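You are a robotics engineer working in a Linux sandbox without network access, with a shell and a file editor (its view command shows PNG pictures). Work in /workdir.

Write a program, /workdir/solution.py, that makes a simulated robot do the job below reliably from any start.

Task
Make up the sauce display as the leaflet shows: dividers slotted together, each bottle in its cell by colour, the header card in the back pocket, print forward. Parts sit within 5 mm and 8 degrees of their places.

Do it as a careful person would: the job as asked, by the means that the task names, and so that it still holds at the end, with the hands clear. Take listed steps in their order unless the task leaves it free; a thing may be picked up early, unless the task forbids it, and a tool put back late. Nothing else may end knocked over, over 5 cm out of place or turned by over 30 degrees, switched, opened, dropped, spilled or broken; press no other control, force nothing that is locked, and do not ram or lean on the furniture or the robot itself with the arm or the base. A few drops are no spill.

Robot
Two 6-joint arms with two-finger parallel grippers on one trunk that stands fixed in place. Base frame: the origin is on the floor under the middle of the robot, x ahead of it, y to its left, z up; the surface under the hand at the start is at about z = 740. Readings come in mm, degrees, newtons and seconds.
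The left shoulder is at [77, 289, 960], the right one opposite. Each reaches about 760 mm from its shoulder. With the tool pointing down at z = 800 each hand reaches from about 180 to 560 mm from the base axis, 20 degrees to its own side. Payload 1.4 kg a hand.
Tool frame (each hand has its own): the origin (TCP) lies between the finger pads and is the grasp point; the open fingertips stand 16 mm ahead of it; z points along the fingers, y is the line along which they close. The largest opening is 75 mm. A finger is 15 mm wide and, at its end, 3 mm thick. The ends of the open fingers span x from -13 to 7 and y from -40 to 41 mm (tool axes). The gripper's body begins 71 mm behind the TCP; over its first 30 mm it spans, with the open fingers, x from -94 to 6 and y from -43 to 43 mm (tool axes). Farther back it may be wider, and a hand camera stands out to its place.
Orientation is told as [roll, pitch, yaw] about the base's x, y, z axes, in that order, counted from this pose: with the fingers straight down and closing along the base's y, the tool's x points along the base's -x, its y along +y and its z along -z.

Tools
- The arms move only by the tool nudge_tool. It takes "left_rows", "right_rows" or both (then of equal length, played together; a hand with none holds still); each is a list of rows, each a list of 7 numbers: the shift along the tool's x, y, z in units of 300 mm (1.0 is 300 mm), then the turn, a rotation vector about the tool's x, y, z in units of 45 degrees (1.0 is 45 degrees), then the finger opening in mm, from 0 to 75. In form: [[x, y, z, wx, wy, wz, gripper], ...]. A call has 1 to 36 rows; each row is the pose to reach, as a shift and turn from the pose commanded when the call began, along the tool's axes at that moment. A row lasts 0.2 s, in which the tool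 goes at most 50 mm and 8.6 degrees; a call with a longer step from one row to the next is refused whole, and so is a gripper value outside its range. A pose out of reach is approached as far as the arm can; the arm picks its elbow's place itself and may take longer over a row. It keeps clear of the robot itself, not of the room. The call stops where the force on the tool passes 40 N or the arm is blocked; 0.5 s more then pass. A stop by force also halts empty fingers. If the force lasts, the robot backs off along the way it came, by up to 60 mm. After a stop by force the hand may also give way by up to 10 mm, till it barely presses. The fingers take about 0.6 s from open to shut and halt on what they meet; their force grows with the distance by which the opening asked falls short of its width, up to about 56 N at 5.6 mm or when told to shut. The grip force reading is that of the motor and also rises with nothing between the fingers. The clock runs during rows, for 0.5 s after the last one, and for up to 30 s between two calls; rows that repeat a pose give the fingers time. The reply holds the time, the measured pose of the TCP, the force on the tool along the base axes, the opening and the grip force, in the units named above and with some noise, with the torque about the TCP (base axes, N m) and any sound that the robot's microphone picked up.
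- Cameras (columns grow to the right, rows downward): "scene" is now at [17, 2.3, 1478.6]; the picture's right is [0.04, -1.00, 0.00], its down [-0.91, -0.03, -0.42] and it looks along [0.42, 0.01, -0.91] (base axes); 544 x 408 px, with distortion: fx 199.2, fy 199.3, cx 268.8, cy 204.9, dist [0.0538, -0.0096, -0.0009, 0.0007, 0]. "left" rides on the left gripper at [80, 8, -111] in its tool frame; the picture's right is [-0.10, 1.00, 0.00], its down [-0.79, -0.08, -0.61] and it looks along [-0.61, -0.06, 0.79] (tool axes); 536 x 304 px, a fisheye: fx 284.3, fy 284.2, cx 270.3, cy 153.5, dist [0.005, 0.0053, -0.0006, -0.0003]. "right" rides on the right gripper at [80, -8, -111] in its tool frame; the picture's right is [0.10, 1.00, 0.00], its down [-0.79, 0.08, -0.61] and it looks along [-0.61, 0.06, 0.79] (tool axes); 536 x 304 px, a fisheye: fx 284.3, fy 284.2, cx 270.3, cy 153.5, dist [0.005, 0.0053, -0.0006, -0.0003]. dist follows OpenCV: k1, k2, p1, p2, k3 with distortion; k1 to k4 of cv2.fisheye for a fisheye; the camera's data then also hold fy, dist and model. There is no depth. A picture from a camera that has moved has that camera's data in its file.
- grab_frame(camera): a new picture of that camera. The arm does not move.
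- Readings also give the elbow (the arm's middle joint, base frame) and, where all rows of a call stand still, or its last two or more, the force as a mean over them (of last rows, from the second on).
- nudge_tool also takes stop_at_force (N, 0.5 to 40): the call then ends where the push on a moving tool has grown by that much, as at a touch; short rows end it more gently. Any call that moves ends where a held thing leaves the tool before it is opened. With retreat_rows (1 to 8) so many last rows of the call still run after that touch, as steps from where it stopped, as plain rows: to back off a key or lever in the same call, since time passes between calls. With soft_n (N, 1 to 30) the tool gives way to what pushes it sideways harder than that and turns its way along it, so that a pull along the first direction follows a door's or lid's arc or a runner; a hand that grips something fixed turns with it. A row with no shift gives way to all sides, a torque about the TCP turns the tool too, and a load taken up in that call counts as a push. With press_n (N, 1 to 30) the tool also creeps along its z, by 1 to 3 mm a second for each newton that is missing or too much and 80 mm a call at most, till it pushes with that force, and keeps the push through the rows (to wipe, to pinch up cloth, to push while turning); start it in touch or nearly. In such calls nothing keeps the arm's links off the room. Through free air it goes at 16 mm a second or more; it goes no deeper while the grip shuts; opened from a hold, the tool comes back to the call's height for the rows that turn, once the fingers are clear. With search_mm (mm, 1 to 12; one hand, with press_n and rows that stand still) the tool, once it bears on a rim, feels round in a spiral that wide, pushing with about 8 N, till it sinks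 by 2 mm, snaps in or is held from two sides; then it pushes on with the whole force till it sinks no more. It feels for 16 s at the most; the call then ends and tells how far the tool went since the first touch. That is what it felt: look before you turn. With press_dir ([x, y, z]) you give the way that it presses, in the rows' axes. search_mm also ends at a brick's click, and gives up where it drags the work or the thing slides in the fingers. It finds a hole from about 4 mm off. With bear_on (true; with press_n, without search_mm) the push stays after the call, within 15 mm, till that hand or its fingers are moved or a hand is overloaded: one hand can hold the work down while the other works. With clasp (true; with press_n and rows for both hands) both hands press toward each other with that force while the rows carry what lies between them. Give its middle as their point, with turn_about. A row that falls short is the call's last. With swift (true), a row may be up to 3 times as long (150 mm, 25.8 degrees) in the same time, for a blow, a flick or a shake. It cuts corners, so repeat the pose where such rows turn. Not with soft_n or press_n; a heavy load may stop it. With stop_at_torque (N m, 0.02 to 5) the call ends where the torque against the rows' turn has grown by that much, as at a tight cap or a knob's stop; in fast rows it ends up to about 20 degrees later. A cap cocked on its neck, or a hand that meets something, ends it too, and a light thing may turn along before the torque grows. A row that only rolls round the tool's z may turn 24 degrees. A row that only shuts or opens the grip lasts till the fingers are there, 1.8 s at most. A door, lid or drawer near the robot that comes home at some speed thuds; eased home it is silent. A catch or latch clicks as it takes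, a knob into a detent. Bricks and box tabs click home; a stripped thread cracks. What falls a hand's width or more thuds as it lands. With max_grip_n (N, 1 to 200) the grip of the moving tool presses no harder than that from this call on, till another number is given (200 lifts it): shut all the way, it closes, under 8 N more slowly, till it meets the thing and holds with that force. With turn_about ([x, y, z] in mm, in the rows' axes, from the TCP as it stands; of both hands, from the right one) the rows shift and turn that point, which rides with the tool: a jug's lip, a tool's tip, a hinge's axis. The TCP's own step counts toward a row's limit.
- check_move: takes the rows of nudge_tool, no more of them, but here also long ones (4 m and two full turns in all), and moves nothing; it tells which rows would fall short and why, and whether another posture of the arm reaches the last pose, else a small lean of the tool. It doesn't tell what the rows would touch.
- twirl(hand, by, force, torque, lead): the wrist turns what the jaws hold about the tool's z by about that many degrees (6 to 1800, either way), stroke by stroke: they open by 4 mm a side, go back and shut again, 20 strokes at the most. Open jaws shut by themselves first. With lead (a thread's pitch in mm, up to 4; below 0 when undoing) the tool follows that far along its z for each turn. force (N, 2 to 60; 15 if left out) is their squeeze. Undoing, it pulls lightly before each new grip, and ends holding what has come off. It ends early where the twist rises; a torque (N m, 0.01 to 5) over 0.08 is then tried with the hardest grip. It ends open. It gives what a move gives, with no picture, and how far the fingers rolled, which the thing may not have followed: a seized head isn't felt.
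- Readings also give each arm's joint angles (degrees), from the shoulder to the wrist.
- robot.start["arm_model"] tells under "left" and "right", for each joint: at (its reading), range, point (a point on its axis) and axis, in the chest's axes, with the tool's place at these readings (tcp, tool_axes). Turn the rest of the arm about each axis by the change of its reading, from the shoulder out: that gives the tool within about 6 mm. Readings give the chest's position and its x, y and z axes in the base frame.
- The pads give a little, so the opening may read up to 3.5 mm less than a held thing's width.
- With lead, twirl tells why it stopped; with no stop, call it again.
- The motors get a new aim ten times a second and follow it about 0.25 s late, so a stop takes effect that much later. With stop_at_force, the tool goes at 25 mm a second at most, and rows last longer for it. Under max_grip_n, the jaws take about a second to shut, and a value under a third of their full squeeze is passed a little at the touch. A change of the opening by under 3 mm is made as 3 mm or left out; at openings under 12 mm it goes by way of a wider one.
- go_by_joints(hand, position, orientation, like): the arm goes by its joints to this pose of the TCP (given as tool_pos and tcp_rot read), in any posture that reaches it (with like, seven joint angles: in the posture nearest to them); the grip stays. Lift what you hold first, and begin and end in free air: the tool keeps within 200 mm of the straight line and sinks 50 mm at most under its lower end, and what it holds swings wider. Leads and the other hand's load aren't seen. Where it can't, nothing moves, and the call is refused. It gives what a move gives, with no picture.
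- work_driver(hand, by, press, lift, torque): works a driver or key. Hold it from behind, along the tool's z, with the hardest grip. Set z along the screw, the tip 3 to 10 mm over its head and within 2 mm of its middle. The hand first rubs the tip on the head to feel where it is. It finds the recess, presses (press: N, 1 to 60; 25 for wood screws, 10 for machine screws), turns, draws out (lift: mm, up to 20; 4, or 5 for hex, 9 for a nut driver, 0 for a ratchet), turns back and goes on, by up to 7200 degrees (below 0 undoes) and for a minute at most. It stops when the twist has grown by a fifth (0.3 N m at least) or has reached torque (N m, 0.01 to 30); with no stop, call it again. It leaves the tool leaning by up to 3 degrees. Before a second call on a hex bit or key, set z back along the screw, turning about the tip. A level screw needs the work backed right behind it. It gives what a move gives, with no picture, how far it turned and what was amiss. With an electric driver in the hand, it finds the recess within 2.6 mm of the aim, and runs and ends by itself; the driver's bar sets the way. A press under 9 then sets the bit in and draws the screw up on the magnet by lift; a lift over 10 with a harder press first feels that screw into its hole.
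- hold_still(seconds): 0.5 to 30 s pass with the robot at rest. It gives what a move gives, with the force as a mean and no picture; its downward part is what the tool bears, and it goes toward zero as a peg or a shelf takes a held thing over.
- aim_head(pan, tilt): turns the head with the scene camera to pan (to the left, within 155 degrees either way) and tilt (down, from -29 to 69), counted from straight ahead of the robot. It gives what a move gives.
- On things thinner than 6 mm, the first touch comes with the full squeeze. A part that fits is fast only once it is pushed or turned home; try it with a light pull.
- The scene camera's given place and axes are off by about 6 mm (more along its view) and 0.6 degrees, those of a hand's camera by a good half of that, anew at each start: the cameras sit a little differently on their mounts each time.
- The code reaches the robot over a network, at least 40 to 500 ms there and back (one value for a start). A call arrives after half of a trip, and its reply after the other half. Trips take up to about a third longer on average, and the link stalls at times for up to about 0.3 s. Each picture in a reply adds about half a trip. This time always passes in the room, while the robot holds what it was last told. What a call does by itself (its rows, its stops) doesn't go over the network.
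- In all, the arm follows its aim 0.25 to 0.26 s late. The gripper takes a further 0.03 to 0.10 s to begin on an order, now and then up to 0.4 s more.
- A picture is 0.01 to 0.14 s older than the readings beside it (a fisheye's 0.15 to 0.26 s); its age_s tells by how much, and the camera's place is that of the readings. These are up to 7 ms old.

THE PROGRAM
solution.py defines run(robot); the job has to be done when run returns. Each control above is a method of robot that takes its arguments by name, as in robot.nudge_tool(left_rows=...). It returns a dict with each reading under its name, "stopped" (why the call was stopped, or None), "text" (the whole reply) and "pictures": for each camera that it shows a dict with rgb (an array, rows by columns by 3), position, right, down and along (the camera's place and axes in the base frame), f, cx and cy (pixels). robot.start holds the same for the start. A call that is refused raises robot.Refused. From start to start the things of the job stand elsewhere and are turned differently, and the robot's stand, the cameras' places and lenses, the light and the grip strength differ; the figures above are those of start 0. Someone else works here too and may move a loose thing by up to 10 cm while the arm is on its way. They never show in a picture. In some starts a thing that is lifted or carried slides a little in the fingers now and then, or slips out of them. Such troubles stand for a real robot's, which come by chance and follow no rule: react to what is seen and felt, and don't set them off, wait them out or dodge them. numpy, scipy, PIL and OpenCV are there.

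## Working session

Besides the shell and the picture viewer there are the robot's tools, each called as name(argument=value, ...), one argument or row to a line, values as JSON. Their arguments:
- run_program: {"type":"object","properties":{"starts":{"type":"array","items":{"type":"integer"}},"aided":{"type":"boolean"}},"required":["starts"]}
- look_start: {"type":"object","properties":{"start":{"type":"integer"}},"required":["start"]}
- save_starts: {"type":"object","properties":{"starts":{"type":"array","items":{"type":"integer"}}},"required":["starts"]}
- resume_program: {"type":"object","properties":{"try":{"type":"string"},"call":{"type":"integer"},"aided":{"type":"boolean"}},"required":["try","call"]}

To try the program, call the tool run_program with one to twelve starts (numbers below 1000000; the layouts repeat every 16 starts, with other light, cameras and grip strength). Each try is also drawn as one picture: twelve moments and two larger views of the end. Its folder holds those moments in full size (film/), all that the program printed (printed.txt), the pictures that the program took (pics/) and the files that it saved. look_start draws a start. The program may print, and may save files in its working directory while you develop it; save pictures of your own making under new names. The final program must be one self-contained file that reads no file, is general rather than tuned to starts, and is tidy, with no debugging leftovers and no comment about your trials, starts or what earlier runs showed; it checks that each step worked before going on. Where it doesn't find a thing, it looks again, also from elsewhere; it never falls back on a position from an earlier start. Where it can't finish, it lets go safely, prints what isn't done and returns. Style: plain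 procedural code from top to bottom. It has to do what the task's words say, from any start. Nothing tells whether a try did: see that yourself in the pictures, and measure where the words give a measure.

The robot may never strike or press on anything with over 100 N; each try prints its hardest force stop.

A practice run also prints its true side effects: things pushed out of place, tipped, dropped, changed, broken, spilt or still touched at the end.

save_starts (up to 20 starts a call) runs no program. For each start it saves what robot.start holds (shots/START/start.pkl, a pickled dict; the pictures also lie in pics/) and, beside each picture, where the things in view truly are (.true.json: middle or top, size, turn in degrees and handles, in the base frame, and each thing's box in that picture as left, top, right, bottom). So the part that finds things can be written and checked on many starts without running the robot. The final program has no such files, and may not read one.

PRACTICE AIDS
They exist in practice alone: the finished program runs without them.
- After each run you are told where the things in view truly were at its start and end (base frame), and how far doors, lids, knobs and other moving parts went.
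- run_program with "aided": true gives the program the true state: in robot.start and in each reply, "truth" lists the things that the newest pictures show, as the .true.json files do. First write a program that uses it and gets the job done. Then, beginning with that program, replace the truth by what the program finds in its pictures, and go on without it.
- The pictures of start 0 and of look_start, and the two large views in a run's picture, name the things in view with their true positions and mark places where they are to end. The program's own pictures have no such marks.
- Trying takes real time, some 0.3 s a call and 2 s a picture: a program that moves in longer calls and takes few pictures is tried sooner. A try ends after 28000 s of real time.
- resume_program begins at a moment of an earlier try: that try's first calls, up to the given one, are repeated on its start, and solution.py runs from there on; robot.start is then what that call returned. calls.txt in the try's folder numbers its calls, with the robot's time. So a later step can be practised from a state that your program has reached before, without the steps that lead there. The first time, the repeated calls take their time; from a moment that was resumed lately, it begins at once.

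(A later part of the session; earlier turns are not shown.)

```bash
cd /workdir; cat src/e_look.py src/f_move.py
```

```text
# ---------------------------------------------------------------- looking

def new_part(kind, pose):
    return SimpleNamespace(kind=kind, pose=pose, settled=True, confirmed=False, done=False)


def is_bottle(part):
    return part.kind in LEAFLET_ROW


def in_tray(pose):
    return abs(pose[0, 3]) < 60 and abs(pose[1, 3]) < 120


def solids_of(parts):
    return [solid for part in parts for solid in placed(SHAPES[part.kind], part.pose)]


def all_but(job, *parts):
    return [other for other in job.parts if not any(other is part for part in parts)]


def hand_masks(job, looking=None):
    """The grippers, as things that hide what lies behind them."""
    return [solid for arm in job.arms.values()
            for solid in placed(gripper(arm.gap, "unknown", 1 if arm is looking else 4), tool_pose(job, arm))]


def landmarks(job):
    """The solids whose places are known well enough to place a camera by, and the other parts' solids."""
    marks = [part for part in job.parts if not is_bottle(part) and part.settled]
    return BENCH + STATION + solids_of(marks), solids_of(all_but(job, *marks))


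def grab(job, camera):
    return job.robot.grab_frame(camera=camera)["pictures"][camera]


def place_hand(job, arm, picture):
    """Learns from a picture of the hand's camera where the hand truly is, and gives that view."""
    tool = tool_pose(job, arm)
    marks, rest = landmarks(job)
    found = fit(picture, tool @ arm.mount, rest + hand_masks(job, arm), marks, tool[:3, 3], tool_doubt(job, arm), 0.7)
    sure = found.count >= 40 and found.share > 0.55
    if sure:
        learn(job, arm, inv(motion(found.step, tool[:3, 3])) @ tool, found.info)
    return SimpleNamespace(picture=picture, camera=tool_pose(job, arm) @ arm.mount, arm=arm, sure=sure)


def look(job, arm):
    return place_hand(job, arm, grab(job, arm.hand))


def pivot_of(part):
    return apply(part.pose, (0, 0, HEIGHTS[part.kind] / 2))


def fit_part(job, view, part, cover):
    """Moves the part to where the view shows it, trusting it least along the line of sight.
    Gives the fit, with whether it is sure and the covariance that remains."""
    others = BENCH + STATION + solids_of(all_but(job, part)) + hand_masks(job, view.arm)
    found = fit(view.picture, view.camera, others, solids_of([part]), pivot_of(part), cover, 0.6, True)
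    found.sure, found.cover = found.count >= 15 and found.share > 0.45, cover
    if found.sure:
        sight = np.r_[pivot_of(part) - view.camera[:3, 3], 0, 0, 0]
        trust = inv(np.eye(6) + found.info @ (spread([0.3, 0.3, 0.3, 0.15, 0.15, 0.15]) + np.outer(sight, sight) * 0.012 ** 2))
        found.cover = inv(inv(cover) + trust @ found.info)
        part.pose = motion(found.cover @ trust @ (inv(cover) + found.info) @ found.step, pivot_of(part)) @ part.pose
    return found


def locate(job, views, part, guesses):
    """Fits the part to all the views, from one guess (a pose and its covariance) after the other
    until one fits well. True if it was seen; if not, it stays where it was thought to be."""
    best_share, best_pose = 0, part.pose
    for part.pose, cover in guesses:
        fits = []
        for view in views:
            fits.append(fit_part(job, view, part, fits[-1].cover if fits else cover))
        share = np.average([f.share for f in fits], weights=[f.count + 0.1 for f in fits])
        if any(f.sure for f in fits) and share > best_share + 0.05:
            best_share, best_pose = share, part.pose
        if best_share > 0.7:
            break
    part.pose = best_pose
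    return best_share > 0


def fit_mount(arm, picture, cover):
    """Corrects the camera's place on the gripper from the outline of the fingers; gives the covariance that remains."""
    picture = dict(picture, rgb=np.repeat(picture["rgb"].max(2, keepdims=True), 3, 2).clip(0, 130))
    backdrop = [block((-3000, 3000), (-3000, 3000), (150, 160), "backdrop"), block((-210, -200), (-3000, 3000), (-3000, 3000), "backdrop")]
    pivot = arm.mount[:3, 3]
    found = fit_edges(picture, arm.mount, backdrop, gripper(arm.gap), pivot, cover, reaches=(18, 14, 8, 4, 2))
    if found.share < 0.6:
        return cover
    arm.mount = inv(motion(found.step, pivot)) @ arm.mount
    return inv(inv(cover) + found.info)


def pixel_grid(picture):
    height, width = picture["rgb"].shape[:2]
    return np.dstack(np.meshgrid(np.arange(width), np.arange(height))).astype(float)


def sample(image, pixels):
    """The image's values at an n by m array of pixels, zero outside."""
    return cv2.remap(image, pixels.astype(np.float32), None, cv2.INTER_LINEAR)


def search_station(job, picture):
    """Tries the station's colour pattern all over the bench: the best guess of job.base."""
    camera, middle = shift(z=-BENCH_Z) @ given_camera(picture), shift(500)
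    ways = rays(picture, camera, pixel_grid(picture)[::4, ::4].reshape(-1, 2))
    depth, colours = cast(placed(landmarks(job)[0], middle), camera[:3, 3], ways)
    points = camera[:3, 3] + ways * depth[:, None] - middle[:3, 3]
    near = (np.abs(points) < (200, 220, 200)).all(1)
    points, pattern = points[near], hues(colours[near]) - hues(colours[near]).mean(0)
    seen = cv2.GaussianBlur(hues(picture["rgb"]), (0, 0), 2)
    spots = np.array([(x, y, 0) for x in range(300, 750, 15) for y in range(-300, 301, 15)])
    yaws = range(-30, 31, 10)
    scores = np.array([np.einsum("snc,nc->s", sample(seen, project(picture, camera, spots[:, None] + apply(turn("z", yaw), points))), pattern)
                       for yaw in yaws])
    yaw, spot = np.unravel_index(scores.argmax(), scores.shape)
    return inv(shift(*spots[spot]) @ shift(z=BENCH_Z) @ turn("z", yaws[yaw]))


def place_scene_camera(job, picture):
    """The head camera's pose from the station in its picture, or None."""
    camera = job.base @ given_camera(picture)
    marks, rest = landmarks(job)
    back = lever(-camera[:3, 3])
    cover = back @ spread([6, 6, 9, 0.6, 0.6, 0.6], camera) @ back.T + spread([15, 15, 3, 0.1, 0.1, 4])
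    step = fit_areas(picture, camera, rest, marks, np.zeros(3), cover, (3, 3, 2, 2, 1.2, 1.2), 2)
    found = fit_edges(picture, camera, rest + hand_masks(job), marks, np.zeros(3), cover, step, (3, 2, 2))
    return inv(motion(found.step, np.zeros(3))) @ camera if found.share > 0.5 else None


def sauce_colours(rgb):
    """How well each pixel goes with a red, a green and a yellow bottle, from 0 to 1."""
    hue, saturation, value = cv2.split(cv2.cvtColor(np.nan_to_num(rgb).astype(np.float32) / 255, cv2.COLOR_RGB2HSV))
    hue = (hue + 60) % 360 - 60
    bands = {"red": (-25, 16, 0.45), "green": (68, 150, 0.4), "yellow": (32, 64, 0.47)}
    return {colour: (np.minimum(hue - low, high - hue) / 6 + 0.5).clip(0, 1) * ((saturation - full) * 8 + 0.5).clip(0, 1)
            * ((value - 0.1) * 10).clip(0, 1) for colour, (low, high, full) in bands.items()}


def find_bottles(job, picture, camera, wanted):
    """Tries the top of a bottle all over the bench, and gives the best fits, of each colour as many as wanted."""
    spots = np.array([(x, y, 0.0) for x in range(-280, 320, 5) for y in range(-520, 521, 5) if abs(x) > 70 or abs(y) > 150])
    across = np.cross(spots - camera[:3, 3], (0, 0, 1))
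    across /= norm(across, axis=1, keepdims=True)
    inside = [(0, 108), (-7, 106), (7, 106), (0, 95), (0, 82), (-10, 72), (10, 72), (-14, 64), (14, 64), (0, 68)]
    outside = [(-21, 108), (21, 108), (-29, 70), (29, 70), (0, 143)]
    aside, height = np.array(inside + outside, float).T
    points = spots[:, None] + across[:, None] * aside[:, None] + np.outer(height, (0, 0, 1))
    pixels, distance = project(picture, camera, points), norm(points - camera[:3, 3], axis=-1)
    signs = np.r_[np.ones(len(inside)), np.full(len(outside), -0.8)]
    seen = {colour: sample(image, pixels) for colour, image in sauce_colours(picture["rgb"]).items()}
    ways, solids = rays(picture, camera, pixel_grid(picture)), STATION + solids_of(job.parts)
    usable, found = {colour: in_picture(picture, pixels) * 1.0 for colour in seen}, []
    while len(found) < sum(wanted.values()):
        depth, colours = cast(solids, camera[:3, 3], ways)
        clear = sample(depth.astype(np.float32), pixels) > distance
        if found:
            colours[depth < FAR] = PAINTS[found[-1].kind][0]
        for colour, alike in sauce_colours(colours).items():
            usable[colour] *= clear * (1 - sample(cv2.dilate(alike, np.ones((3, 3))), pixels))
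        scores = {colour: (seen[colour] * usable[colour]) @ signs / (usable[colour] @ (signs > 0) + 2) for colour in seen}
        colour = max((c for c in scores if sum(part.kind == c for part in found) < wanted[c]), key=lambda c: scores[c].max())
        if scores[colour].max() < 0.5:
            break
        best = spots[scores[colour].argmax()]
        near = norm(spots - best, axis=1)
        spot = np.average(spots, 0, (near < 20) * (scores[colour] - scores[colour].max() + 0.1).clip(0))
        others = BENCH + LEAFLET + STATION + solids_of(job.parts + found) + hand_masks(job)
        exact = fit_edges(picture, camera, others, placed(SHAPES[colour], shift(*spot)), spot, spread([8, 8, 0.01, 0.01, 0.01, 0.01]), reaches=(2, 2, 2), any_colour=True)
        if exact.share > 0.25:
            found.append(new_part(colour, shift(*spot + exact.step[:3])))
            solids = solids_of(found[-1:])
        for weights in usable.values():
            weights[near < (38 if exact.share > 0.25 else 15)] = 0
    return found


# ---------------------------------------------------------------- moving

HAND_BALLS = [(x, y, -84, 20) for x in (-76, -44, -12) for y in (-30, 0, 30)]
HAND_BALLS += [(-44, 0, -120, 34), (-44, 0, -166, 42), (20, 0, -125, 12), (50, 0, -122, 13)]


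@cache
def hand_balls(opening):
    """Balls (x, y, z, radius) that cover a hand, in its tool frame."""
    tips = edge_points(gripper(opening))[::4]
    carriers = [(x, s * (opening / 2 + 12), -58, 14) for x in (-7, -35, -60) for s in (-1, 1)]
    return np.vstack([np.c_[tips, np.ones(len(tips))], carriers, HAND_BALLS])


def arm_balls(job, arm, joints, opening):
    """Balls that cover the forearm, the hand with its camera and what it holds, in the bench frame."""
    balls = np.vstack([hand_balls(round(opening)), [*apply(arm.mount, (0, 0, -11)), 18]])
    tool, (elbow, wrist) = tool_pose(job, arm, joints), (job.base @ link_frames(arm.hand, joints))[2:4, :3, 3]
    balls = np.vstack([np.c_[apply(tool, balls[:, :3]), balls[:, 3]], np.c_[np.linspace(elbow, wrist, 6), np.full(6, 55)]])
    return np.vstack([balls, part_balls(arm.load.kind, tool @ arm.grip)]) if arm.load else balls


def part_balls(kind, pose):
    outline = apply(pose, edge_points(SHAPES[kind])[::5])
    return np.c_[outline, np.ones(len(outline))]


def obstacles(job, arm, *ignored):
    """The solids and the other arm's balls, which this arm has to keep clear of."""
    other = job.arms[OTHER[arm.hand]]
    solids = BENCH + LEAFLET + STATION
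    for part in all_but(job, arm.load, *ignored):
        margin = 5 if is_bottle(part) and not part.done else 0
        solids += [dict(solid, offsets=solid["offsets"] + margin, radius=solid["radius"] + margin) for solid in solids_of([part])]
    return SimpleNamespace(solids=solids, middles=np.array([s["middle"] for s in solids]),
                           radii=np.array([s["radius"] for s in solids]), balls=arm_balls(job, other, other.joints, other.opening))


def clearance(balls, around):
    least = min(40, (cdist(balls[:, :3], around.balls[:, :3]) - balls[:, 3:] - around.balls[:, 3]).min() - 10)
    near = cdist(around.middles, balls[:, :3]) - around.radii[:, None] - balls[:, 3] < least
    for i in np.flatnonzero(near.any(1)):
        solid, some = around.solids[i], balls[near[i]]
        least = min(least, ((some[:, :3] @ solid["normals"].T - solid["offsets"]).max(1) - some[:, 3]).min())
    return least


def strain(job, arm, poses, opening, around):
    """How close the poses come to the joints' limits and to obstacles; infinite if one can't be taken."""
    postures = [joints_at(job, arm, pose) for pose in poses]
    rooms = np.array([joint_room(joints) for joints in postures])
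    if rooms.min() < 2:
        return np.inf
    free = min(clearance(arm_balls(job, arm, joints, opening), around) for joints in postures)
    return np.exp(-rooms.min(0) / (8, 8, 14, 8, 14, 25)).sum() + 2 * np.exp(-free / 8) if free > 1 else np.inf


def play(job, arm, aims, **options):
    """Sends the arm through these commanded poses."""
    for first in range(0, len(aims), 36):
        batch = aims[first:first + 36]
        steps = [difference(np.eye(4), inv(arm.aim) @ aim) / np.repeat([300, 45], 3) for aim in batch]
        try:
            reply = job.robot.nudge_tool(**{arm.hand + "_rows": [[*step.tolist(), float(arm.opening)] for step in steps]}, **options)
        except job.robot.Refused as refusal:
            raise Trouble(f"a move of the {arm.hand} arm was refused: {refusal}")
        take_readings(job, reply)
        arm.aim = batch[-1]
        why = reply["stopped"] or ("out of reach" in reply["text"] and "out of reach")
        if why:
            arm.aim = arm.reading
            raise Trouble(f"the {arm.hand} arm stopped: {why}")


def gently(count):
    """Shares of a way, row by row: a soft start, a soft end and a rest."""
    shares = np.arange(1, np.ceil(count) + 2) / (np.ceil(count) + 1)
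    return np.r_[shares ** 2 * (3 - 2 * shares), 1]


def ease(job, arm, goal, start=None, pace=20):
    """Moves straight by the way from start to goal. Without a start, that also makes up for the arm's lag."""
    step = difference(arm.reading if start is None else reading_for(job, arm, start), reading_for(job, arm, goal))
    play(job, arm, [displaced(arm.aim, step * share) for share in gently(max(norm(step[:3]) / pace, norm(step[3:]) / 4))])


def rise_by(job, arm, height):
    """Goes straight up. The aim starts from where the arm is, and leads it by what friction takes."""
    step = difference(arm.aim, shift(z=height + 5) @ arm.reading)
    play(job, arm, [displaced(arm.aim, step * share) for share in gently(norm(step[:3]) / 12)])


def leg_length(arm, start, end):
    """The rows that a move by the joints needs."""
    tools = [link_frames(arm.hand, joints)[-1] for joints in np.linspace(start, end, 7)]
    steps = np.array([difference(a, b) for a, b in zip(tools, tools[1:])])
    return 6 * max(norm(steps[:, :3], axis=1).max() / 30, norm(steps[:, 3:], axis=1).max() / 5.2)


def detours(arm, joints):
    """The posture itself, and those with the tool raised and drawn in towards the shoulder."""
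    tool, inward = link_frames(arm.hand, joints)[-1], turn("z", joints[0])[:3, 0] * -1
    others = [joints_for(arm.hand, shift(*(inward * back + (0, 0, rise))) @ tool)
              for rise in (0, 30, 70, 120, 180) for back in (0, 50, 130) if rise or back]
    return [joints] + [other for other in others if joint_room(other).min() > 2]


def find_route(job, arm, end):
    """The shortest clear way to a posture by two detours at the most: a list of postures, or None."""
    around, opening = obstacles(job, arm), max(arm.gap, arm.opening)
    ends = [(tool_pose(job, arm, q)[:3, 3], clearance(arm_balls(job, arm, q, opening), around)) for q in (arm.joints, end)]

    @cache
    def clear(start, stop, margin):
        for joints in np.linspace(start, stop, int(2 * leg_length(arm, start, stop)) + 2):
            at = tool_pose(job, arm, joints)[:3, 3]
            needed = min(margin, *(free - 3 + margin * norm(at - spot) / 120 for spot, free in ends))
            if clearance(arm_balls(job, arm, joints, opening), around) < needed:
                return False
        return True

    routes = [np.array([arm.joints, a, b, end]) for a in detours(arm, arm.joints) for b in detours(arm, end)]
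    routes.sort(key=lambda r: norm(np.diff(r, axis=0) * (2, 2, 2, 1, 1, 0.5), axis=1).sum())
    for margin, route in product((18, 8), routes):
        if all(clear(tuple(route[i]), tuple(route[i + 1]), margin) for i in (0, 2, 1)):
            return route
    return None


def follow(job, arm, route):
    for start, end in zip(route, route[1:]):
        if norm(end - start) > 0.1:
            lag = difference(link_frames(arm.hand, start)[-1], arm.aim)
            rows = leg_length(arm, start, end) + norm(lag[:3]) / 20 + norm(lag[3:]) / 4
            play(job, arm, [displaced(link_frames(arm.hand, start + (end - start) * share)[-1], lag * (1 - share)) for share in gently(rows)])


def travel(job, arm, end):
    route = find_route(job, arm, end)
    if route is None:
        raise Trouble(f"no clear way for the {arm.hand} arm")
    follow(job, arm, route)


def set_fingers(job, arm, opening, **options):
    arm.opening = opening
    play(job, arm, [arm.aim] * 2, **options)


def parked(arm):
    """The posture that keeps the arm out of the head camera's view of the bench."""
    return joints_for(arm.hand, shift(200, 530 * SIDE[arm.hand], 1020) @ pointing(30 * SIDE[arm.hand], 10))
```

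```bash
cd /workdir; cat src/g_station.py src/h_plan.py
```

```text
# ---------------------------------------------------------------- getting to know the station

def head_pictures(job):
    """The head camera's picture as it stands, then with the head turned this way and that."""
    yield grab(job, "scene")
    for pan, tilt in ((0, 55), (25, 50), (-25, 50)):
        take_readings(job, job.robot.aim_head(pan=pan, tilt=tilt))
        yield grab(job, "scene")


def find_station(job):
    for picture in head_pictures(job):
        job.base = search_station(job, picture)
        camera = place_scene_camera(job, picture)
        if camera is not None:
            tray = given_camera(picture) @ inv(camera)
            job.base = inv(shift(*tray[:2, 3], BENCH_Z) @ turn("z", np.degrees(np.arctan2(tray[1, 0], tray[0, 0]))))
            return
    raise Trouble("the tray is not to be seen")


def free_arms(job):
    return [arm for arm in job.arms.values() if not arm.load]


def survey(job):
    """Parks the arms and finds the bottles that are still to go in."""
    for arm in job.arms.values():
        travel(job, arm, parked(arm))
    job.parts = [part for part in job.parts if not is_bottle(part) or part.settled and in_tray(part.pose)]
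    left = {colour: 2 * LEAFLET_ROW.count(colour) - sum(part.kind == colour for part in job.parts) for colour in LEAFLET_ROW}
    best = []
    for picture in head_pictures(job):
        camera = place_scene_camera(job, picture)
        if camera is not None:
            best = max(best, find_bottles(job, picture, camera, left), key=len)
            if len(best) == sum(left.values()):
                break
    job.parts += best


def viewpoint(arm, target, azimuth, distance, height, aside, tilt):
    """The tool pose whose camera has the target beside the fingers, seen along the azimuth."""
    side = SIDE[arm.hand]
    tool = pointing(-side * (azimuth - aside), tilt)
    eye = apply(shift(*target[:2]) @ turn("z", -side * azimuth), (-distance, 0, height))
    return shift(*(eye - (tool @ arm.mount)[:3, 3])) @ tool


def calibrate(job, arm):
    """Shows the hand's camera its fingers and the station, from several sides."""
    cover, sure = spread([2.2, 2.2, 4.2, 0.3, 0.3, 0.3], arm.mount), 0
    for opening, stance in ((75, (25, 240, 340, 0, 25)), (30, (50, 260, 290, 30, 35)), (55, (70, 250, 260, 0, 45)),
                            (75, (20, 230, 270, 25, 15)), (40, (35, 300, 220, 0, 60))):
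        pose = viewpoint(arm, (0, 40 * SIDE[arm.hand]), *stance)
        if strain(job, arm, [pose], 75, obstacles(job, arm)) < 2:
            arm.opening = opening
            travel(job, arm, joints_at(job, arm, pose))
            picture = grab(job, arm.hand)
            cover = fit_mount(arm, picture, cover)
            sure += place_hand(job, arm, picture).sure
    travel(job, arm, parked(arm))
    if sure < 2 or cover[1, 1] > 1.5:
        raise Trouble(f"the {arm.hand} hand's camera does not make out its fingers and the tray")


def in_view(job, arm, tool, opening, part, hiding):
    """The share of a part's outline that the arm's camera would see from this tool pose."""
    camera, points = tool @ arm.mount, edge_points(solids_of([part]))[::6]
    hiding = hiding + STATION + placed(gripper(opening), tool)
    return (in_picture(arm.lens, project(arm.lens, camera, points)) & in_sight(hiding, camera, points)).mean()


def viewpoints(job, arm, part, around, hiding):
    """The postures from which the arm's camera sees the part, the best first."""
    options = []
    for azimuth, distance, aside, height in product((20, 35, 50, 65, 80), (210, 250, 300, 360), (-35, 35), (90, 170)):
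        pose = viewpoint(arm, part.pose[:3, 3], azimuth, distance, height + 0.6 * distance, aside, 30)
        cost = strain(job, arm, [pose], 75, around) + abs(azimuth - 60) / 60 + distance / 200 + height / 300
        if cost < np.inf:
            options.append((cost - 3 * in_view(job, arm, pose, 75, part, hiding), joints_at(job, arm, pose)))
    return [joints for _, joints in sorted(options, key=lambda option: option[0])]


def look_round(job, part, pose, cover):
    """Looks for the part near a pose from several places, with whichever hand is free. True if it is there."""
    for arm in sorted(free_arms(job), key=lambda arm: -SIDE[arm.hand] * pose[1, 3]):
        arm.opening = 75
        for joints in viewpoints(job, arm, new_part(part.kind, pose), obstacles(job, arm), solids_of(all_but(job, part)))[:7:6]:
            travel(job, arm, joints)
            if locate(job, [look(job, arm)], part, [(pose, cover)]):
                return True
        travel(job, arm, parked(arm))
    return False


# ---------------------------------------------------------------- choosing how to take a part

# For each kind of part: its width in the fingers, their opening before and after, the turns that leave it
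# the same, how far to lift it, the arm's lag that tells that it bears on something, the height over its seat
# at which it enters the tray, its course on the way in (height, shift to the back, swing), and the holds on
# it, each with a measure of how little it is liked.
# A divider passes the tray's rim swung a little aside, which makes it shorter than the tray. The header card
# goes down in front of the pocket's tall back wall and then leans on it.
BOARD = dict(width=3.0, opening=30, let_go=18, turns=(0, 180), skews=(0,), lift=32, yields=7.0)
HANDLING = {
    "long divider": SimpleNamespace(**BOARD, entry=RIM - FLOOR, course=((12, 0, 0), (42, -18, 10)), holds=[
        (shift(0, PITCH * k, 59) @ pointing(90, tilt), (k + 2) / 3 + abs(tilt - 25) / 100)
        for k, least in ((-2, 15), (-1, 25)) for tilt in range(least, 46, 5)]),
    "short divider": SimpleNamespace(**BOARD, entry=DIVIDER_H, course=((26, 0, 0), (43, 0, -15)), holds=[
        (shift(0, -30, 59) @ pointing(90, tilt), abs(tilt - 28) / 100) for tilt in range(10, 53, 6)]),
    "header card": SimpleNamespace(
        width=3.0, opening=50, let_go=24, turns=(0,), skews=(0, 4, 8, 11, 14, 18), lift=62, yields=7.0,
        entry=POCKET_RIM - FLOOR, course=((38, 0, 0), (46, 2, 0), (53, 2, 0), (58, -2.5, 0)), holds=[
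            (shift(0, -s * 80, CARD_H - 14) @ pointing(90 * s, tilt), tilt / 300)
            for s in (-1, 1) for tilt in (45, 55, 65, 72, 77, 81, 85, 89)])}
HANDLING.update(dict.fromkeys(LEAFLET_ROW, SimpleNamespace(
    width=24.7, opening=62, let_go=40, turns=range(-90, 91, 15), skews=(0,), lift=25, yields=2.0,
    entry=DIVIDER_H, course=((0, 0, 0),), holds=[
        (shift(z=105) @ pointing(0, tilt), abs(tilt - 25) / 100) for tilt in (15, 25, 32, 39, 46, 53)])))
STAND_OFF, HOVER = 60, 26


def entry_height(kind, seat):
    """The height over a seat, in the tray or outside it, under which a part may meet something."""
    return HANDLING[kind].entry if in_tray(seat) else HANDLING[kind].lift - 12


def over(arm, kind, seat, rise):
    """Where a part should be on its way in, at a height over its seat."""
    rises, backs, swings = np.transpose(HANDLING[kind].course) * in_tray(seat)
    return displaced(seat, np.r_[np.interp(rise, rises, backs), 0, rise, 0, 0, np.interp(rise, rises, swings) * SIDE[arm.hand]])


def hovering(arm, kind, seat):
    return over(arm, kind, seat, entry_height(kind, seat) + HOVER)


def grasp_pose(part, hold, angle, skew):
    """The tool at its hold on the part, which is turned by an angle that leaves it the same.
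    A skew swings the fingers round to reach farther; the part turns straight once it is free."""
    grasp = part.pose @ turn("z", angle) @ hold
    return displaced(grasp, np.r_[0, 0, 0, 0, 0, -skew * np.sign(grasp[1, 2])])


def best_seat(job, arm, kind, seat, hold, around):
    """The least strain of setting a part in, and its seat turned to suit."""
    options = []
    for angle in HANDLING[kind].turns:
        turned = seat @ turn("z", angle)
        poses = [turned, shift(z=45) @ turned, hovering(arm, kind, turned)]
        options.append((strain(job, arm, [pose @ hold for pose in poses], HANDLING[kind].let_go, around), turned))
    return min(options, key=lambda option: option[0])


def choose(job, parts, seat):
    """The part, arm and hold that get one of these like parts to the seat with the least strain.
    After a mishap chance has a say, so that another hold is tried."""
    way, plans = HANDLING[parts[0].kind], [SimpleNamespace(cost=np.inf)]
    for arm, (hold, dislike) in product(free_arms(job), way.holds):
        placing, turned = best_seat(job, arm, parts[0].kind, seat, hold, obstacles(job, arm))
        for part in parts if placing < np.inf else []:
            around, side = obstacles(job, arm, part), SIDE[arm.hand]
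            crossing = 2 * (part.pose[1, 3] * seat[1, 3] < -100) + (part.pose[1, 3] * side < -50) + (seat[1, 3] * side < -10) / 4
            for angle, skew in product(way.turns, way.skews):
                grasp = grasp_pose(part, hold, angle, skew)
                taking = strain(job, arm, [grasp, shift(z=way.lift) @ grasp, grasp @ shift(z=-STAND_OFF)], way.opening, around)
                cost = placing + taking + dislike + crossing + skew / 10 + job.dice.uniform(0, 0.3 * job.mishaps)
                plans.append(SimpleNamespace(cost=cost, arm=arm, part=part, hold=hold, angle=angle, skew=skew, seat=turned))
    return min(plans, key=lambda plan: plan.cost)


def clearing_plan(job, parts, seat, cost):
    """The plan that sets aside the bottle which is most in the way, or None if that gains little."""
    gains = [(choose(SimpleNamespace(**{**vars(job), "parts": all_but(job, other)}), parts, seat).cost, other)
             for other in all_but(job, *parts) if is_bottle(other) and not other.done]
    for rest, other in sorted(gains, key=lambda gain: gain[0]):
        if rest < cost - 1:
            spots = np.array([(x, y * np.sign(other.pose[1, 3])) for x in range(-160, 41, 20) for y in range(200, 421, 20)])
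            room = cdist(spots, edge_points(STATION + solids_of(job.parts))[:, :2]).min(1)
            plan = choose(job, [other], shift(*spots[room.argmax()]))
            if plan.cost < np.inf:
                return plan
    return None


def watch(job, helper, plan):
    """Brings the free hand to where its camera sees the part go in, clear of the working arm."""
    around, kind = obstacles(job, helper), plan.part.kind
    hover = hovering(plan.arm, kind, plan.seat)
    work = [grasp_pose(plan.part, plan.hold, plan.angle, plan.skew), plan.seat @ plan.hold, hover @ plan.hold]
    midway = shift(*(plan.seat - plan.part.pose)[:3, 3] / 2) @ plan.part.pose
    spots = [shift(z=rise) @ pose for pose in (plan.part.pose, midway, plan.seat) for rise in (0, 60, 120)]
    around.balls = np.vstack([arm_balls(job, plan.arm, joints_at(job, plan.arm, pose), 75) for pose in work]
                             + [part_balls(kind, pose) for pose in spots]) + (0, 0, 0, 22)
    hiding = solids_of(all_but(job, plan.part)) + placed(gripper(HANDLING[kind].width), hover @ plan.hold)
    for joints in viewpoints(job, helper, new_part(kind, shift(z=-10) @ hover), around, hiding)[:1]:
        helper.opening = 75
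        travel(job, helper, joints)
```

```bash
cd /workdir; cat src/i_job.py; cat src/z_dev.py; cat build.py tr.sh
```

```text
# ---------------------------------------------------------------- taking a part and setting it in

# Where to aim, across and along the part, from one try at setting it in to the next.
NUDGES = [(0, 0), (0, 0), (1.2, 1.8), (-1.2, -1.8), (-1.2, 1.8), (1.2, -1.8), (0, 3), (0, -3)]


def both_views(job, arm):
    return [look(job, arm), look(job, job.arms[OTHER[arm.hand]])]


def waiting_doubt(part):
    """How far off a part may be that waits on the bench or in its stand."""
    return spread([12, 12, 0.7, 0.3, 0.3, 0.01] if is_bottle(part) else [0.7, 4, 0.7, 0.3, 0.7, 0.3], part.pose)


def sight_load(job, arm, views):
    """Measures how the part sits in the fingers, where it may have slid down. Gives by how much it has."""
    part, tool, before = arm.load, tool_pose(job, arm), inv(arm.grip)[2, 3]
    carry = lever(pivot_of(part) - tool[:3, 3])
    guesses = [(0, [1.5, 0.7, 1.5, 0.5, 1.5, 0.5]), (0, [5, 0.7, 5, 0.5, 5, 0.5])] + [(slid, [4, 1, 4, 3, 4, 3]) for slid in (7, 14, 21)]
    locate(job, views, part, [(shift(z=-slid) @ part.pose, carry @ (spread(sigmas, tool) + tool_doubt(job, arm)) @ carry.T)
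                              for slid, sigmas in guesses])
    arm.grip = inv(tool) @ part.pose
    return inv(arm.grip)[2, 3] - before


def take(job, plan):
    """Closes in on the part, grips it, lifts it clear, and checks that it is held well."""
    arm, part, way = plan.arm, plan.part, HANDLING[plan.part.kind]
    arm.opening = way.opening
    travel(job, arm, joints_at(job, arm, grasp_pose(part, plan.hold, plan.angle, plan.skew) @ shift(z=-STAND_OFF)))
    for back in (34, 14, 6, 0):
        if back > 10:
            guess = [(part.pose, waiting_doubt(part))]
            if not any(locate(job, [look(job, a)], part, guess) for a in (arm, job.arms[OTHER[arm.hand]])) and not part.confirmed:
                raise Trouble("the part is not where it was")
        ease(job, arm, grasp_pose(part, plan.hold, plan.angle, plan.skew) @ shift(z=-back))
    set_fingers(job, arm, 0, max_grip_n=30)
    if not way.width - 2 < arm.gap < way.width + 5 + plan.skew:
        raise Trouble("the fingers missed the part")
    part.origin, part.settled, part.confirmed = part.pose @ turn("z", plan.angle), False, False
    off = difference(np.eye(4), inv(tool_pose(job, arm)) @ part.origin @ plan.hold)
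    arm.load, arm.grip = part, displaced(np.eye(4), off * (1, 0, 1, 0, 1, 0)) @ inv(plan.hold)
    rise_by(job, arm, way.lift)
    if sight_load(job, arm, both_views(job, arm)) > 7:
        raise Trouble("the part has slid in the fingers")
    short = part.origin[2, 3] + way.lift - edge_points(solids_of([part]))[:, 2].min()
    if short > 8 and not is_bottle(part):
        rise_by(job, arm, short)


def show_load(job, arm, seat):
    """Holds the part in front of the tray, where the other hand's camera sees it past its shut fingers."""
    helper, around, options = job.arms[OTHER[arm.hand]], obstacles(job, arm), []
    for x, y, z in product((-112, -135), range(-80, 81, 20), (28, 42, 56)):
        part = new_part(arm.load.kind, shift(x, y - seat[1, 3], z) @ seat)
        tool = part.pose @ inv(arm.grip)
        seen = in_view(job, helper, tool_pose(job, helper), helper.gap, part, placed(gripper(arm.gap), tool))
        options.append((strain(job, arm, [tool], arm.gap, around) - 4 * seen, tool))
    cost, tool = min(options, key=lambda option: option[0])
    if cost < np.inf:
        travel(job, arm, joints_at(job, arm, tool))
        sight_load(job, arm, both_views(job, arm))


def cell_offset(job, seat, views):
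    """Measures the dividers round a cell, which have some play, and gives the way from the seat to the cell's middle."""
    dividers = [part for part in job.parts if part.done and not is_bottle(part)]
    for part in dividers:
        if part.kind == "long divider":
            locate(job, views, part, [(part.seat, spread([0.8, 0.8, 0.1, 0.1, 0.8, 0.4], part.seat))])
        elif abs(part.seat[1, 3] - seat[1, 3]) < PITCH:
            swings = (difference(part.seat, part.pose)[5], 0, 7, -7, 14, -14)
            locate(job, views, part, [(part.seat @ turn("z", a), spread([0.8, 0.7, 0.1, 0.3, 0.8, 3], part.seat)) for a in swings])
    ways = np.vstack([np.eye(3)[:2], -np.eye(3)[:2]])
    return cast(STATION + solids_of(dividers), np.array([*seat[:2, 3], RIM - 2]), ways)[0] @ ways / 2


def lower(job, arm, seat, nudge=(0, 0)):
    """Lowers the part in small steps until it is down or bears on something; True if it is in its seat.
    Each step steers it back to its course, until the tray guides it."""
    part, entry = arm.load, entry_height(arm.load.kind, seat)
    guided, looks = min(entry, RIM - FLOOR) - 2, [np.inf, entry + 14]
    goal, offset, stuck = tool_pose(job, arm), np.zeros(3), False
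    for _ in range(40):
        if looks and part.pose[2, 3] - seat[2, 3] < looks[0]:
            views = both_views(job, arm)
            sight_load(job, arm, views)
            offset = seat[:3, :2] @ nudge + (cell_offset(job, seat, views) if is_bottle(part) and in_tray(seat) else 0)
            looks.pop(0)
        rise, start = part.pose[2, 3] - seat[2, 3], tool_pose(job, arm)
        if rise < 0.8 or stuck and arm.reading[2, 3] - arm.aim[2, 3] > HANDLING[part.kind].yields + 5 * (3 < rise < guided - 20):
            break
        aside = norm((over(arm, part.kind, seat, rise) - part.pose)[:2, 3] + offset[:2])
        drop = 2 if entry + 1 < rise < entry + 9 and aside > 1.2 else 5.5 if rise > 36 or rise < 9 else 9
        if rise < guided or stuck and rise < entry + 1:
            start = shift(z=start[2, 3] - goal[2, 3]) @ goal
        goal = shift(*offset * np.interp(rise, (guided - 30, guided - 6), (0, 1))) @ over(arm, part.kind, seat, rise - drop) @ inv(arm.grip)
        ease(job, arm, goal, start, pace=8)
        stuck = part.pose[2, 3] - seat[2, 3] > rise - drop / 2
    if 4 < part.pose[2, 3] - seat[2, 3] < guided - 20:
        sight_load(job, arm, both_views(job, arm))
    return part.pose[2, 3] - seat[2, 3] <= 4


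def set_in(job, arm, seat):
    part, hover = arm.load, hovering(arm, arm.load.kind, seat)
    for nudge in NUDGES:
        if not free_arms(job) and not is_bottle(part):
            show_load(job, arm, seat)
        travel(job, arm, joints_at(job, arm, hover @ inv(arm.grip)))
        if lower(job, arm, seat, nudge):
            return
        rise_by(job, arm, hover[2, 3] + 10 - part.pose[2, 3])
    raise Trouble("the part does not go in")


def let_go(job, arm):
    part, arm.load = arm.load, None
    part.settled = True
    set_fingers(job, arm, HANDLING[part.kind].let_go)
    rise_by(job, arm, 40)


def seated_doubt(seat):
    return spread([2, 2, 1, 1.5, 1.5, 1], seat)


def is_seated(part, seat):
    middle = shift(z=HEIGHTS[part.kind] / 2)
    off = difference(seat @ middle, part.pose @ middle)
    return norm(off[:2]) < (9 if is_bottle(part) else 4.5) and off[2] < 4 and norm(off[3:5]) < 7


def carry_out(job, plan):
    """The long divider can't stand alone, so its hand stays until a short one crosses it."""
    arm, helper, part = plan.arm, job.arms[OTHER[plan.arm.hand]], plan.part
    job.plan = plan
    if not helper.load:
        watch(job, helper, plan)
    take(job, plan)
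    set_in(job, arm, plan.seat)
    if part.kind != "long divider":
        let_go(job, arm)
    if helper.load and part.kind == "short divider":
        let_go(job, helper)
    if not locate(job, both_views(job, arm), part, [(part.pose, seated_doubt(plan.seat))]):
        look_round(job, part, part.pose, seated_doubt(plan.seat))
    if not is_seated(part, plan.seat):
        raise Trouble("the part does not stand in its place")


def put(job, kind, seat):
    """Sets a part of this kind in its seat, after setting aside bottles that are in the way."""
    for _ in range(4):
        if len(free_arms(job)) == 2:
            survey(job)
        parts = [part for part in job.parts if part.kind == kind and part.settled and not part.done]
        if not parts:
            raise Trouble("no such part is to be seen")
        parts = [part for part in parts if in_tray(part.pose)] or parts
        plan = choose(job, parts, seat)
        clearing = plan.cost > 3.2 and clearing_plan(job, parts, seat, plan.cost)
        if not clearing:
            break
        carry_out(job, clearing)
    if clearing or plan.cost == np.inf:
        raise Trouble("the part is not within reach")
    carry_out(job, plan)


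# ---------------------------------------------------------------- after a mishap

def put_back(job, arm):
    origin = arm.load.origin
    if norm((arm.load.pose - origin)[:2, 3]) > 15 or not lower(job, arm, origin):
        set_in(job, arm, origin)
    let_go(job, arm)


def free_hands(job):
    """Puts a part that is still held back where it came from, and lifts the empty hands clear."""
    for arm in job.arms.values():
        if arm.load and arm.gap < HANDLING[arm.load.kind].width / 3:
            arm.load = None
        if arm.load and not arm.load.done:
            put_back(job, arm)
        elif not arm.load:
            set_fingers(job, arm, max(arm.opening, min(arm.gap + 15, 62)))
            rise_by(job, arm, 30)


def take_stock(job):
    """Finds out where the part that was last handled has got to. True if it has dropped into its seat."""
    part, seat = job.plan.part, job.plan.seat
    if not part.settled and norm((part.pose - seat)[:2, 3]) < 30 and look_round(job, part, seat, seated_doubt(seat)):
        part.settled = True
        return in_tray(seat) and is_seated(part, seat)
    if not is_bottle(part) and not part.done:
        part.pose = part.pose if part.settled else part.origin
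        part.settled = part.confirmed = look_round(job, part, part.pose, waiting_doubt(part))
    return False


# ---------------------------------------------------------------- the job

def leaflet_steps():
    """What goes where, in the leaflet's order."""
    steps = [("long divider", 0, 0)] + [("short divider", 0, SLOTS[i]) for i in (0, 3, 1, 2)]
    steps += [(LEAFLET_ROW[i], x, (2 - i) * PITCH) for x in (PITCH / 2, -PITCH / 2) for i in (2, 1, 3, 0, 4)]
    return steps + [("header card", POCKET_X, 0)]


def seat_of(job, kind, x, y):
    """The place of a part in the tray. The slots go with the long divider, counted from the end that isn't held."""
    long = job.parts[0]
    if kind == "short divider":
        return shift(x, y * job.lead + long.pose[1, 3], FLOOR) @ turn("z", 90)
    return shift(x, y + long.pose[1, 3] * (kind in LEAFLET_ROW), FLOOR)


def do_step(job, kind, x, y):
    job.plan = None
    for job.mishaps in range(6):
        try:
            if job.mishaps:
                free_hands(job)
            if not (job.plan and take_stock(job)):
                put(job, kind, seat_of(job, kind, x, y))
            job.plan.part.done, job.plan.part.seat = True, job.plan.seat
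            if kind == "long divider":
                job.lead = SIDE[job.plan.arm.hand]
            return
        except Trouble as trouble:
            print(f"{kind}: {trouble}")
    raise Trouble("too many mishaps")


def new_job(robot):
    parts = [new_part("long divider", LONG_STAND), new_part("header card", CARD_STAND)]
    parts += [new_part("short divider", pose) for pose in SHORT_STANDS]
    arms = {hand: new_arm(hand, robot.start["pictures"][hand]) for hand in SIDE}
    return SimpleNamespace(robot=robot, base=np.eye(4), arms=arms, parts=parts, dice=np.random.default_rng(0))


def set_up(job):
    take_readings(job, job.robot.start)
    for arm in job.arms.values():
        arm.aim = arm.reading
        follow(job, arm, [arm.joints, joints_for(arm.hand, shift(z=max(0, 1010 - arm.reading[2, 3])) @ arm.reading), parked(arm)])
    find_station(job)
    survey(job)
    for arm in job.arms.values():
        calibrate(job, arm)


def withdraw(job):
    """Sets down whatever a hand still holds, and parks the arms."""
    for arm in sorted(job.arms.values(), key=lambda arm: bool(arm.load and arm.load.done)):
        try:
            if arm.load and not arm.load.done:
                put_back(job, arm)
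        except Trouble:
            lower(job, arm, shift(z=-arm.load.pose[2, 3]) @ arm.load.pose)
        if arm.load:
            let_go(job, arm)
        travel(job, arm, parked(arm))


def run(robot):
    job, steps = new_job(robot), leaflet_steps()
    try:
        set_up(job)
        while steps:
            do_step(job, *steps[0])
            steps.pop(0)
    except Trouble as trouble:
        print(f"Stopped: {trouble}. Not in the tray: {', '.join(kind for kind, _, _ in steps)}")
    try:
        withdraw(job)
    except Trouble as trouble:
        print(f"The hands are not clear: {trouble}")


# ================= development only =================
import pickle as _pk, time as _tm, os as _os, sys as _sys, traceback as _tb
np.set_printoptions(precision=1, suppress=True, linewidth=200)
_D = SimpleNamespace(log=[], n=0, truth=[], org=None, out=None, job=None, k=0, t0=_tm.time())
def _say(*a):
    print(f"[{_D.n}]", *a, file=_D.out, flush=True)
class _Bot:
    def __init__(s, robot):
        s.r = robot; s.start = robot.start; s.Refused = robot.Refused; s.note(robot.start)
    def note(s, r):
        if r.get("truth"): _D.truth = r["truth"]
        for t in _D.truth:
            if t["name"] == "display tray" and _D.org is None: _D.tray = t
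    def __getattr__(s, name):
        def call(**k):
            _D.n += 1
            r = getattr(s.r, name)(**k); s.note(r)
            _D.log.append((_D.n, name, k, {a: ({c: {d: e for d, e in p.items() if d != "rgb"} for c, p in b.items()} if a == "pictures" else b) for a, b in r.items()}))
            if name == "nudge_tool":
                h = "left" if "left_rows" in k else "right"
                extra = r["text"][:300] if r["stopped"] or "out of reach" in r["text"] else ""
                snd = [v for a, v in r.items() if "sound" in a or "hear" in a]
                _D.last = (h, r, extra, snd)
            return r
        return call
def _true(part):
    best = None
    for t in _D.truth:
        if t["name"].startswith(part.kind) and _D.org is not None:
            d = pivot_of(part) - (np.array(t["centre"]) - _D.org)
            if best is None or norm(d) < norm(best[0]): best = (d, t["tilt"], t["yaw"])
    return "" if best is None else f"est-true {best[0]} tilt {best[1]} yaw {best[2]}"
def _wrap(name, after=None, before=None):
    f = globals()[name]
    def g(*a, **k):
        if before: before(*a, **k)
        r = f(*a, **k)
        if after: after(r, *a, **k)
        return r
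    globals()[name] = g
def _fit(r, *a, **k): _D.fit = r
def _play(r, job, arm, aims, **k):
    h, rep, extra, snd = _D.last
    _say(f"   {h[0].upper()} n{len(aims)} at {tool_pose(job, arm)[:3, 3]} lag {difference(arm.reading, arm.aim)} F{np.array(rep[h + '_wrist_force'])} gap {arm.gap} t{rep['clock']}", extra, *snd,
         *([f"foot {arm.load.pose[:3, 3]}"] if arm.load else []))
def _put(job, *a, **k):
    _D.job = job; _D.k += 1
    state = dict(vars(job)); state.pop("robot")
    for arm in job.arms.values(): arm.lens = dict(arm.lens, rgb=arm.lens["rgb"][..., :0])
    _pk.dump((state, _D.org, _D.n, _D.k), open(f"ck_{_D.k:02d}.pkl", "wb"))
    _say(f"===== ck {_D.k} {a[0]} real {_tm.time() - _D.t0:.0f}s")
def _station(r, job):
    for t in _D.truth:
        if t["name"] == "long divider": _D.org = np.array([t["centre"][0] + 130, t["centre"][1], 740.])
    _say("station", inv(job.base)[:3, 3], _D.org)
def _keep(job, view, part, *a, **k):
    _D.snaps.append((_D.n, {c: d for c, d in view.picture.items() if c != "rgb"}, int(view.picture["rgb"].sum()), view.camera, part.kind, part.pose.copy(),
                     [(p.kind, p.pose.copy()) for p in all_but(job, part)], [(h.gap, tool_pose(job, h), h is view.arm) for h in job.arms.values()], a, _D.truth))
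_D.snaps = []; _D.np = 0
_wrap("fit_part", before=_keep)
_wrap("fit", _fit); _wrap("play", _play); _wrap("do_step", before=_put); _wrap("find_station", _station)
_wrap("place_hand", lambda r, job, arm, p: _say(f"  look {arm.hand} n{_D.fit.count} sh{_D.fit.share:.2f} step {_D.fit.step}"))
_D.fits = []
_wrap("fit_part", lambda r, job, view, part, *a, **k: _D.fits.append(f"{view.arm.hand[0].upper() if view.arm else 'S'}{r.count}/{r.share:.2f}"))
def _loc(r, job, views, part, guesses):
    _say(f"  {'cell' if part.done else 'part'} {part.kind} {'' if r else 'NO'} {' '.join(_D.fits)} foot {part.pose[:3, 3]} up {np.degrees(part.pose[:2, 2])} yaw {np.degrees(np.arctan2(part.pose[1, 1], part.pose[0, 1])):.0f}", _true(part)); _D.fits.clear()
_wrap("locate", _loc)
_wrap("cell_offset", lambda r, *a: _say("  offset", r))
_wrap("survey", lambda r, job: _say("survey", *[f"{p.kind[0]}{p.pose[:2, 3].round()}" for p in job.parts if is_bottle(p) and not p.done]))
_wrap("carry_out", before=lambda job, p: _say(f"plan {p.part.kind} {p.arm.hand} cost {p.cost:.2f} hold {p.hold[:3, 3]} tilt {np.degrees(np.arccos(-p.hold[2, 2])):.0f} angle {p.angle} skew {p.skew} part {p.part.pose[:3, 3]} seat {p.seat[:3, 3]}"))
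_wrap("calibrate", lambda r, job, arm: _say("mount", difference(new_arm(arm.hand, 0).mount, arm.mount)))
for _n in ("watch", "take", "set_in", "lower", "let_go", "look_round", "put_back", "show_load", "withdraw"):
    _wrap(_n, before=lambda *a, _n=_n, **k: _say("--", _n))
def _photos(job):
    if not _D.truth: return
    for c in ("scene", "left", "right"): grab(job, c)
    _say("TRUTH", " ".join(f"{t['name'][0]}{(np.array(t['centre']) - _D.org).astype(int).tolist()}{'t%d' % t['tilt'] if t['tilt'] > 1 else ''}{'y%d' % t['yaw'] if t['name'] in SHAPES or t['tilt'] > 20 else ''}".replace(" ", "") for t in _D.truth if "bottle" in t["name"] or t["name"] in SHAPES))
_wrap("free_hands", before=_photos); _wrap("withdraw", lambda r, job: _photos(job))
_init = Trouble.__init__
def _trouble(s, *a):
    _init(s, *a); _say("TROUBLE", *a)
Trouble.__init__ = _trouble
_run, _steps = run, leaflet_steps
def run(robot):
    global set_up, new_job, leaflet_steps
    _D.out = open("trace.txt", "w")
    bot = _Bot(robot)
    if _RESUME:
        state, _D.org, _D.n, _D.k = _pk.loads(_RESUME); _D.k -= 1
        job = SimpleNamespace(robot=bot, **state)
        if not hasattr(job, "dice"):
            job.dice = np.random.default_rng(0); _D.n -= 2
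            for arm in job.arms.values(): arm.lens = grab(job, arm.hand)
            for p in job.parts: p.confirmed = False; p.seat = p.pose
        new_job, set_up, leaflet_steps = (lambda robot: job), (lambda job: 0), (lambda n=sum(p.done for p in job.parts): _steps()[n:])
    if _ONLY: leaflet_steps = lambda: eval(_ONLY, dict(S=_steps()))
    try:
        _run(bot)
    except Exception:
        _say(_tb.format_exc()); print(_tb.format_exc()[-150:])
    finally:
        _pk.dump((_D.snaps, _D.org), open("snaps.pkl", "wb"))
        _say(f"end real {_tm.time() - _D.t0:.0f}s")
        _pk.dump((_D.log, {a: b for a, b in robot.start.items() if a != "pictures"}), open("log.pkl", "wb"))
# python3 build.py [final | dev [RUN CK]]
import os,sys,glob,pickle
src=''.join(open(f).read() for f in sorted(glob.glob('/workdir/src/[a-y]_*.py'))).rstrip()+'\n'
if sys.argv[1]=='dev':
    blob=b''
    if len(sys.argv)>2:
        d=glob.glob(f'/workdir/runs/{sys.argv[2]}*')[0]; blob=open(f'{d}/ck_{int(sys.argv[3]):02d}.pkl','rb').read(); print('resume',d,'call',pickle.loads(blob)[2])
    src+=f'\n_RESUME = {blob!r}\n_ONLY = {os.environ.get("ONLY","")!r}\n'+open('/workdir/src/z_dev.py').read()
open('/workdir/solution.py','w').write(src); compile(src,'solution.py','exec')
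#!/bin/bash
# tr.sh RUN CK [END] : compact trace
d=$(ls -d runs/$1* | head -1); e=${3:-$(($2+1))}
sed -n "/===== ck $2 /,/===== ck $e /p" $d/trace.txt | grep -v '  look \|survey' | sed -E 's/ +/ /g; s/\[ /[/g; s/ t[0-9.]+ / /; s/ F\[[^]]*\]//; s/ at \[[^]]*\](.*foot)/\1/' | cut -c1-170
```

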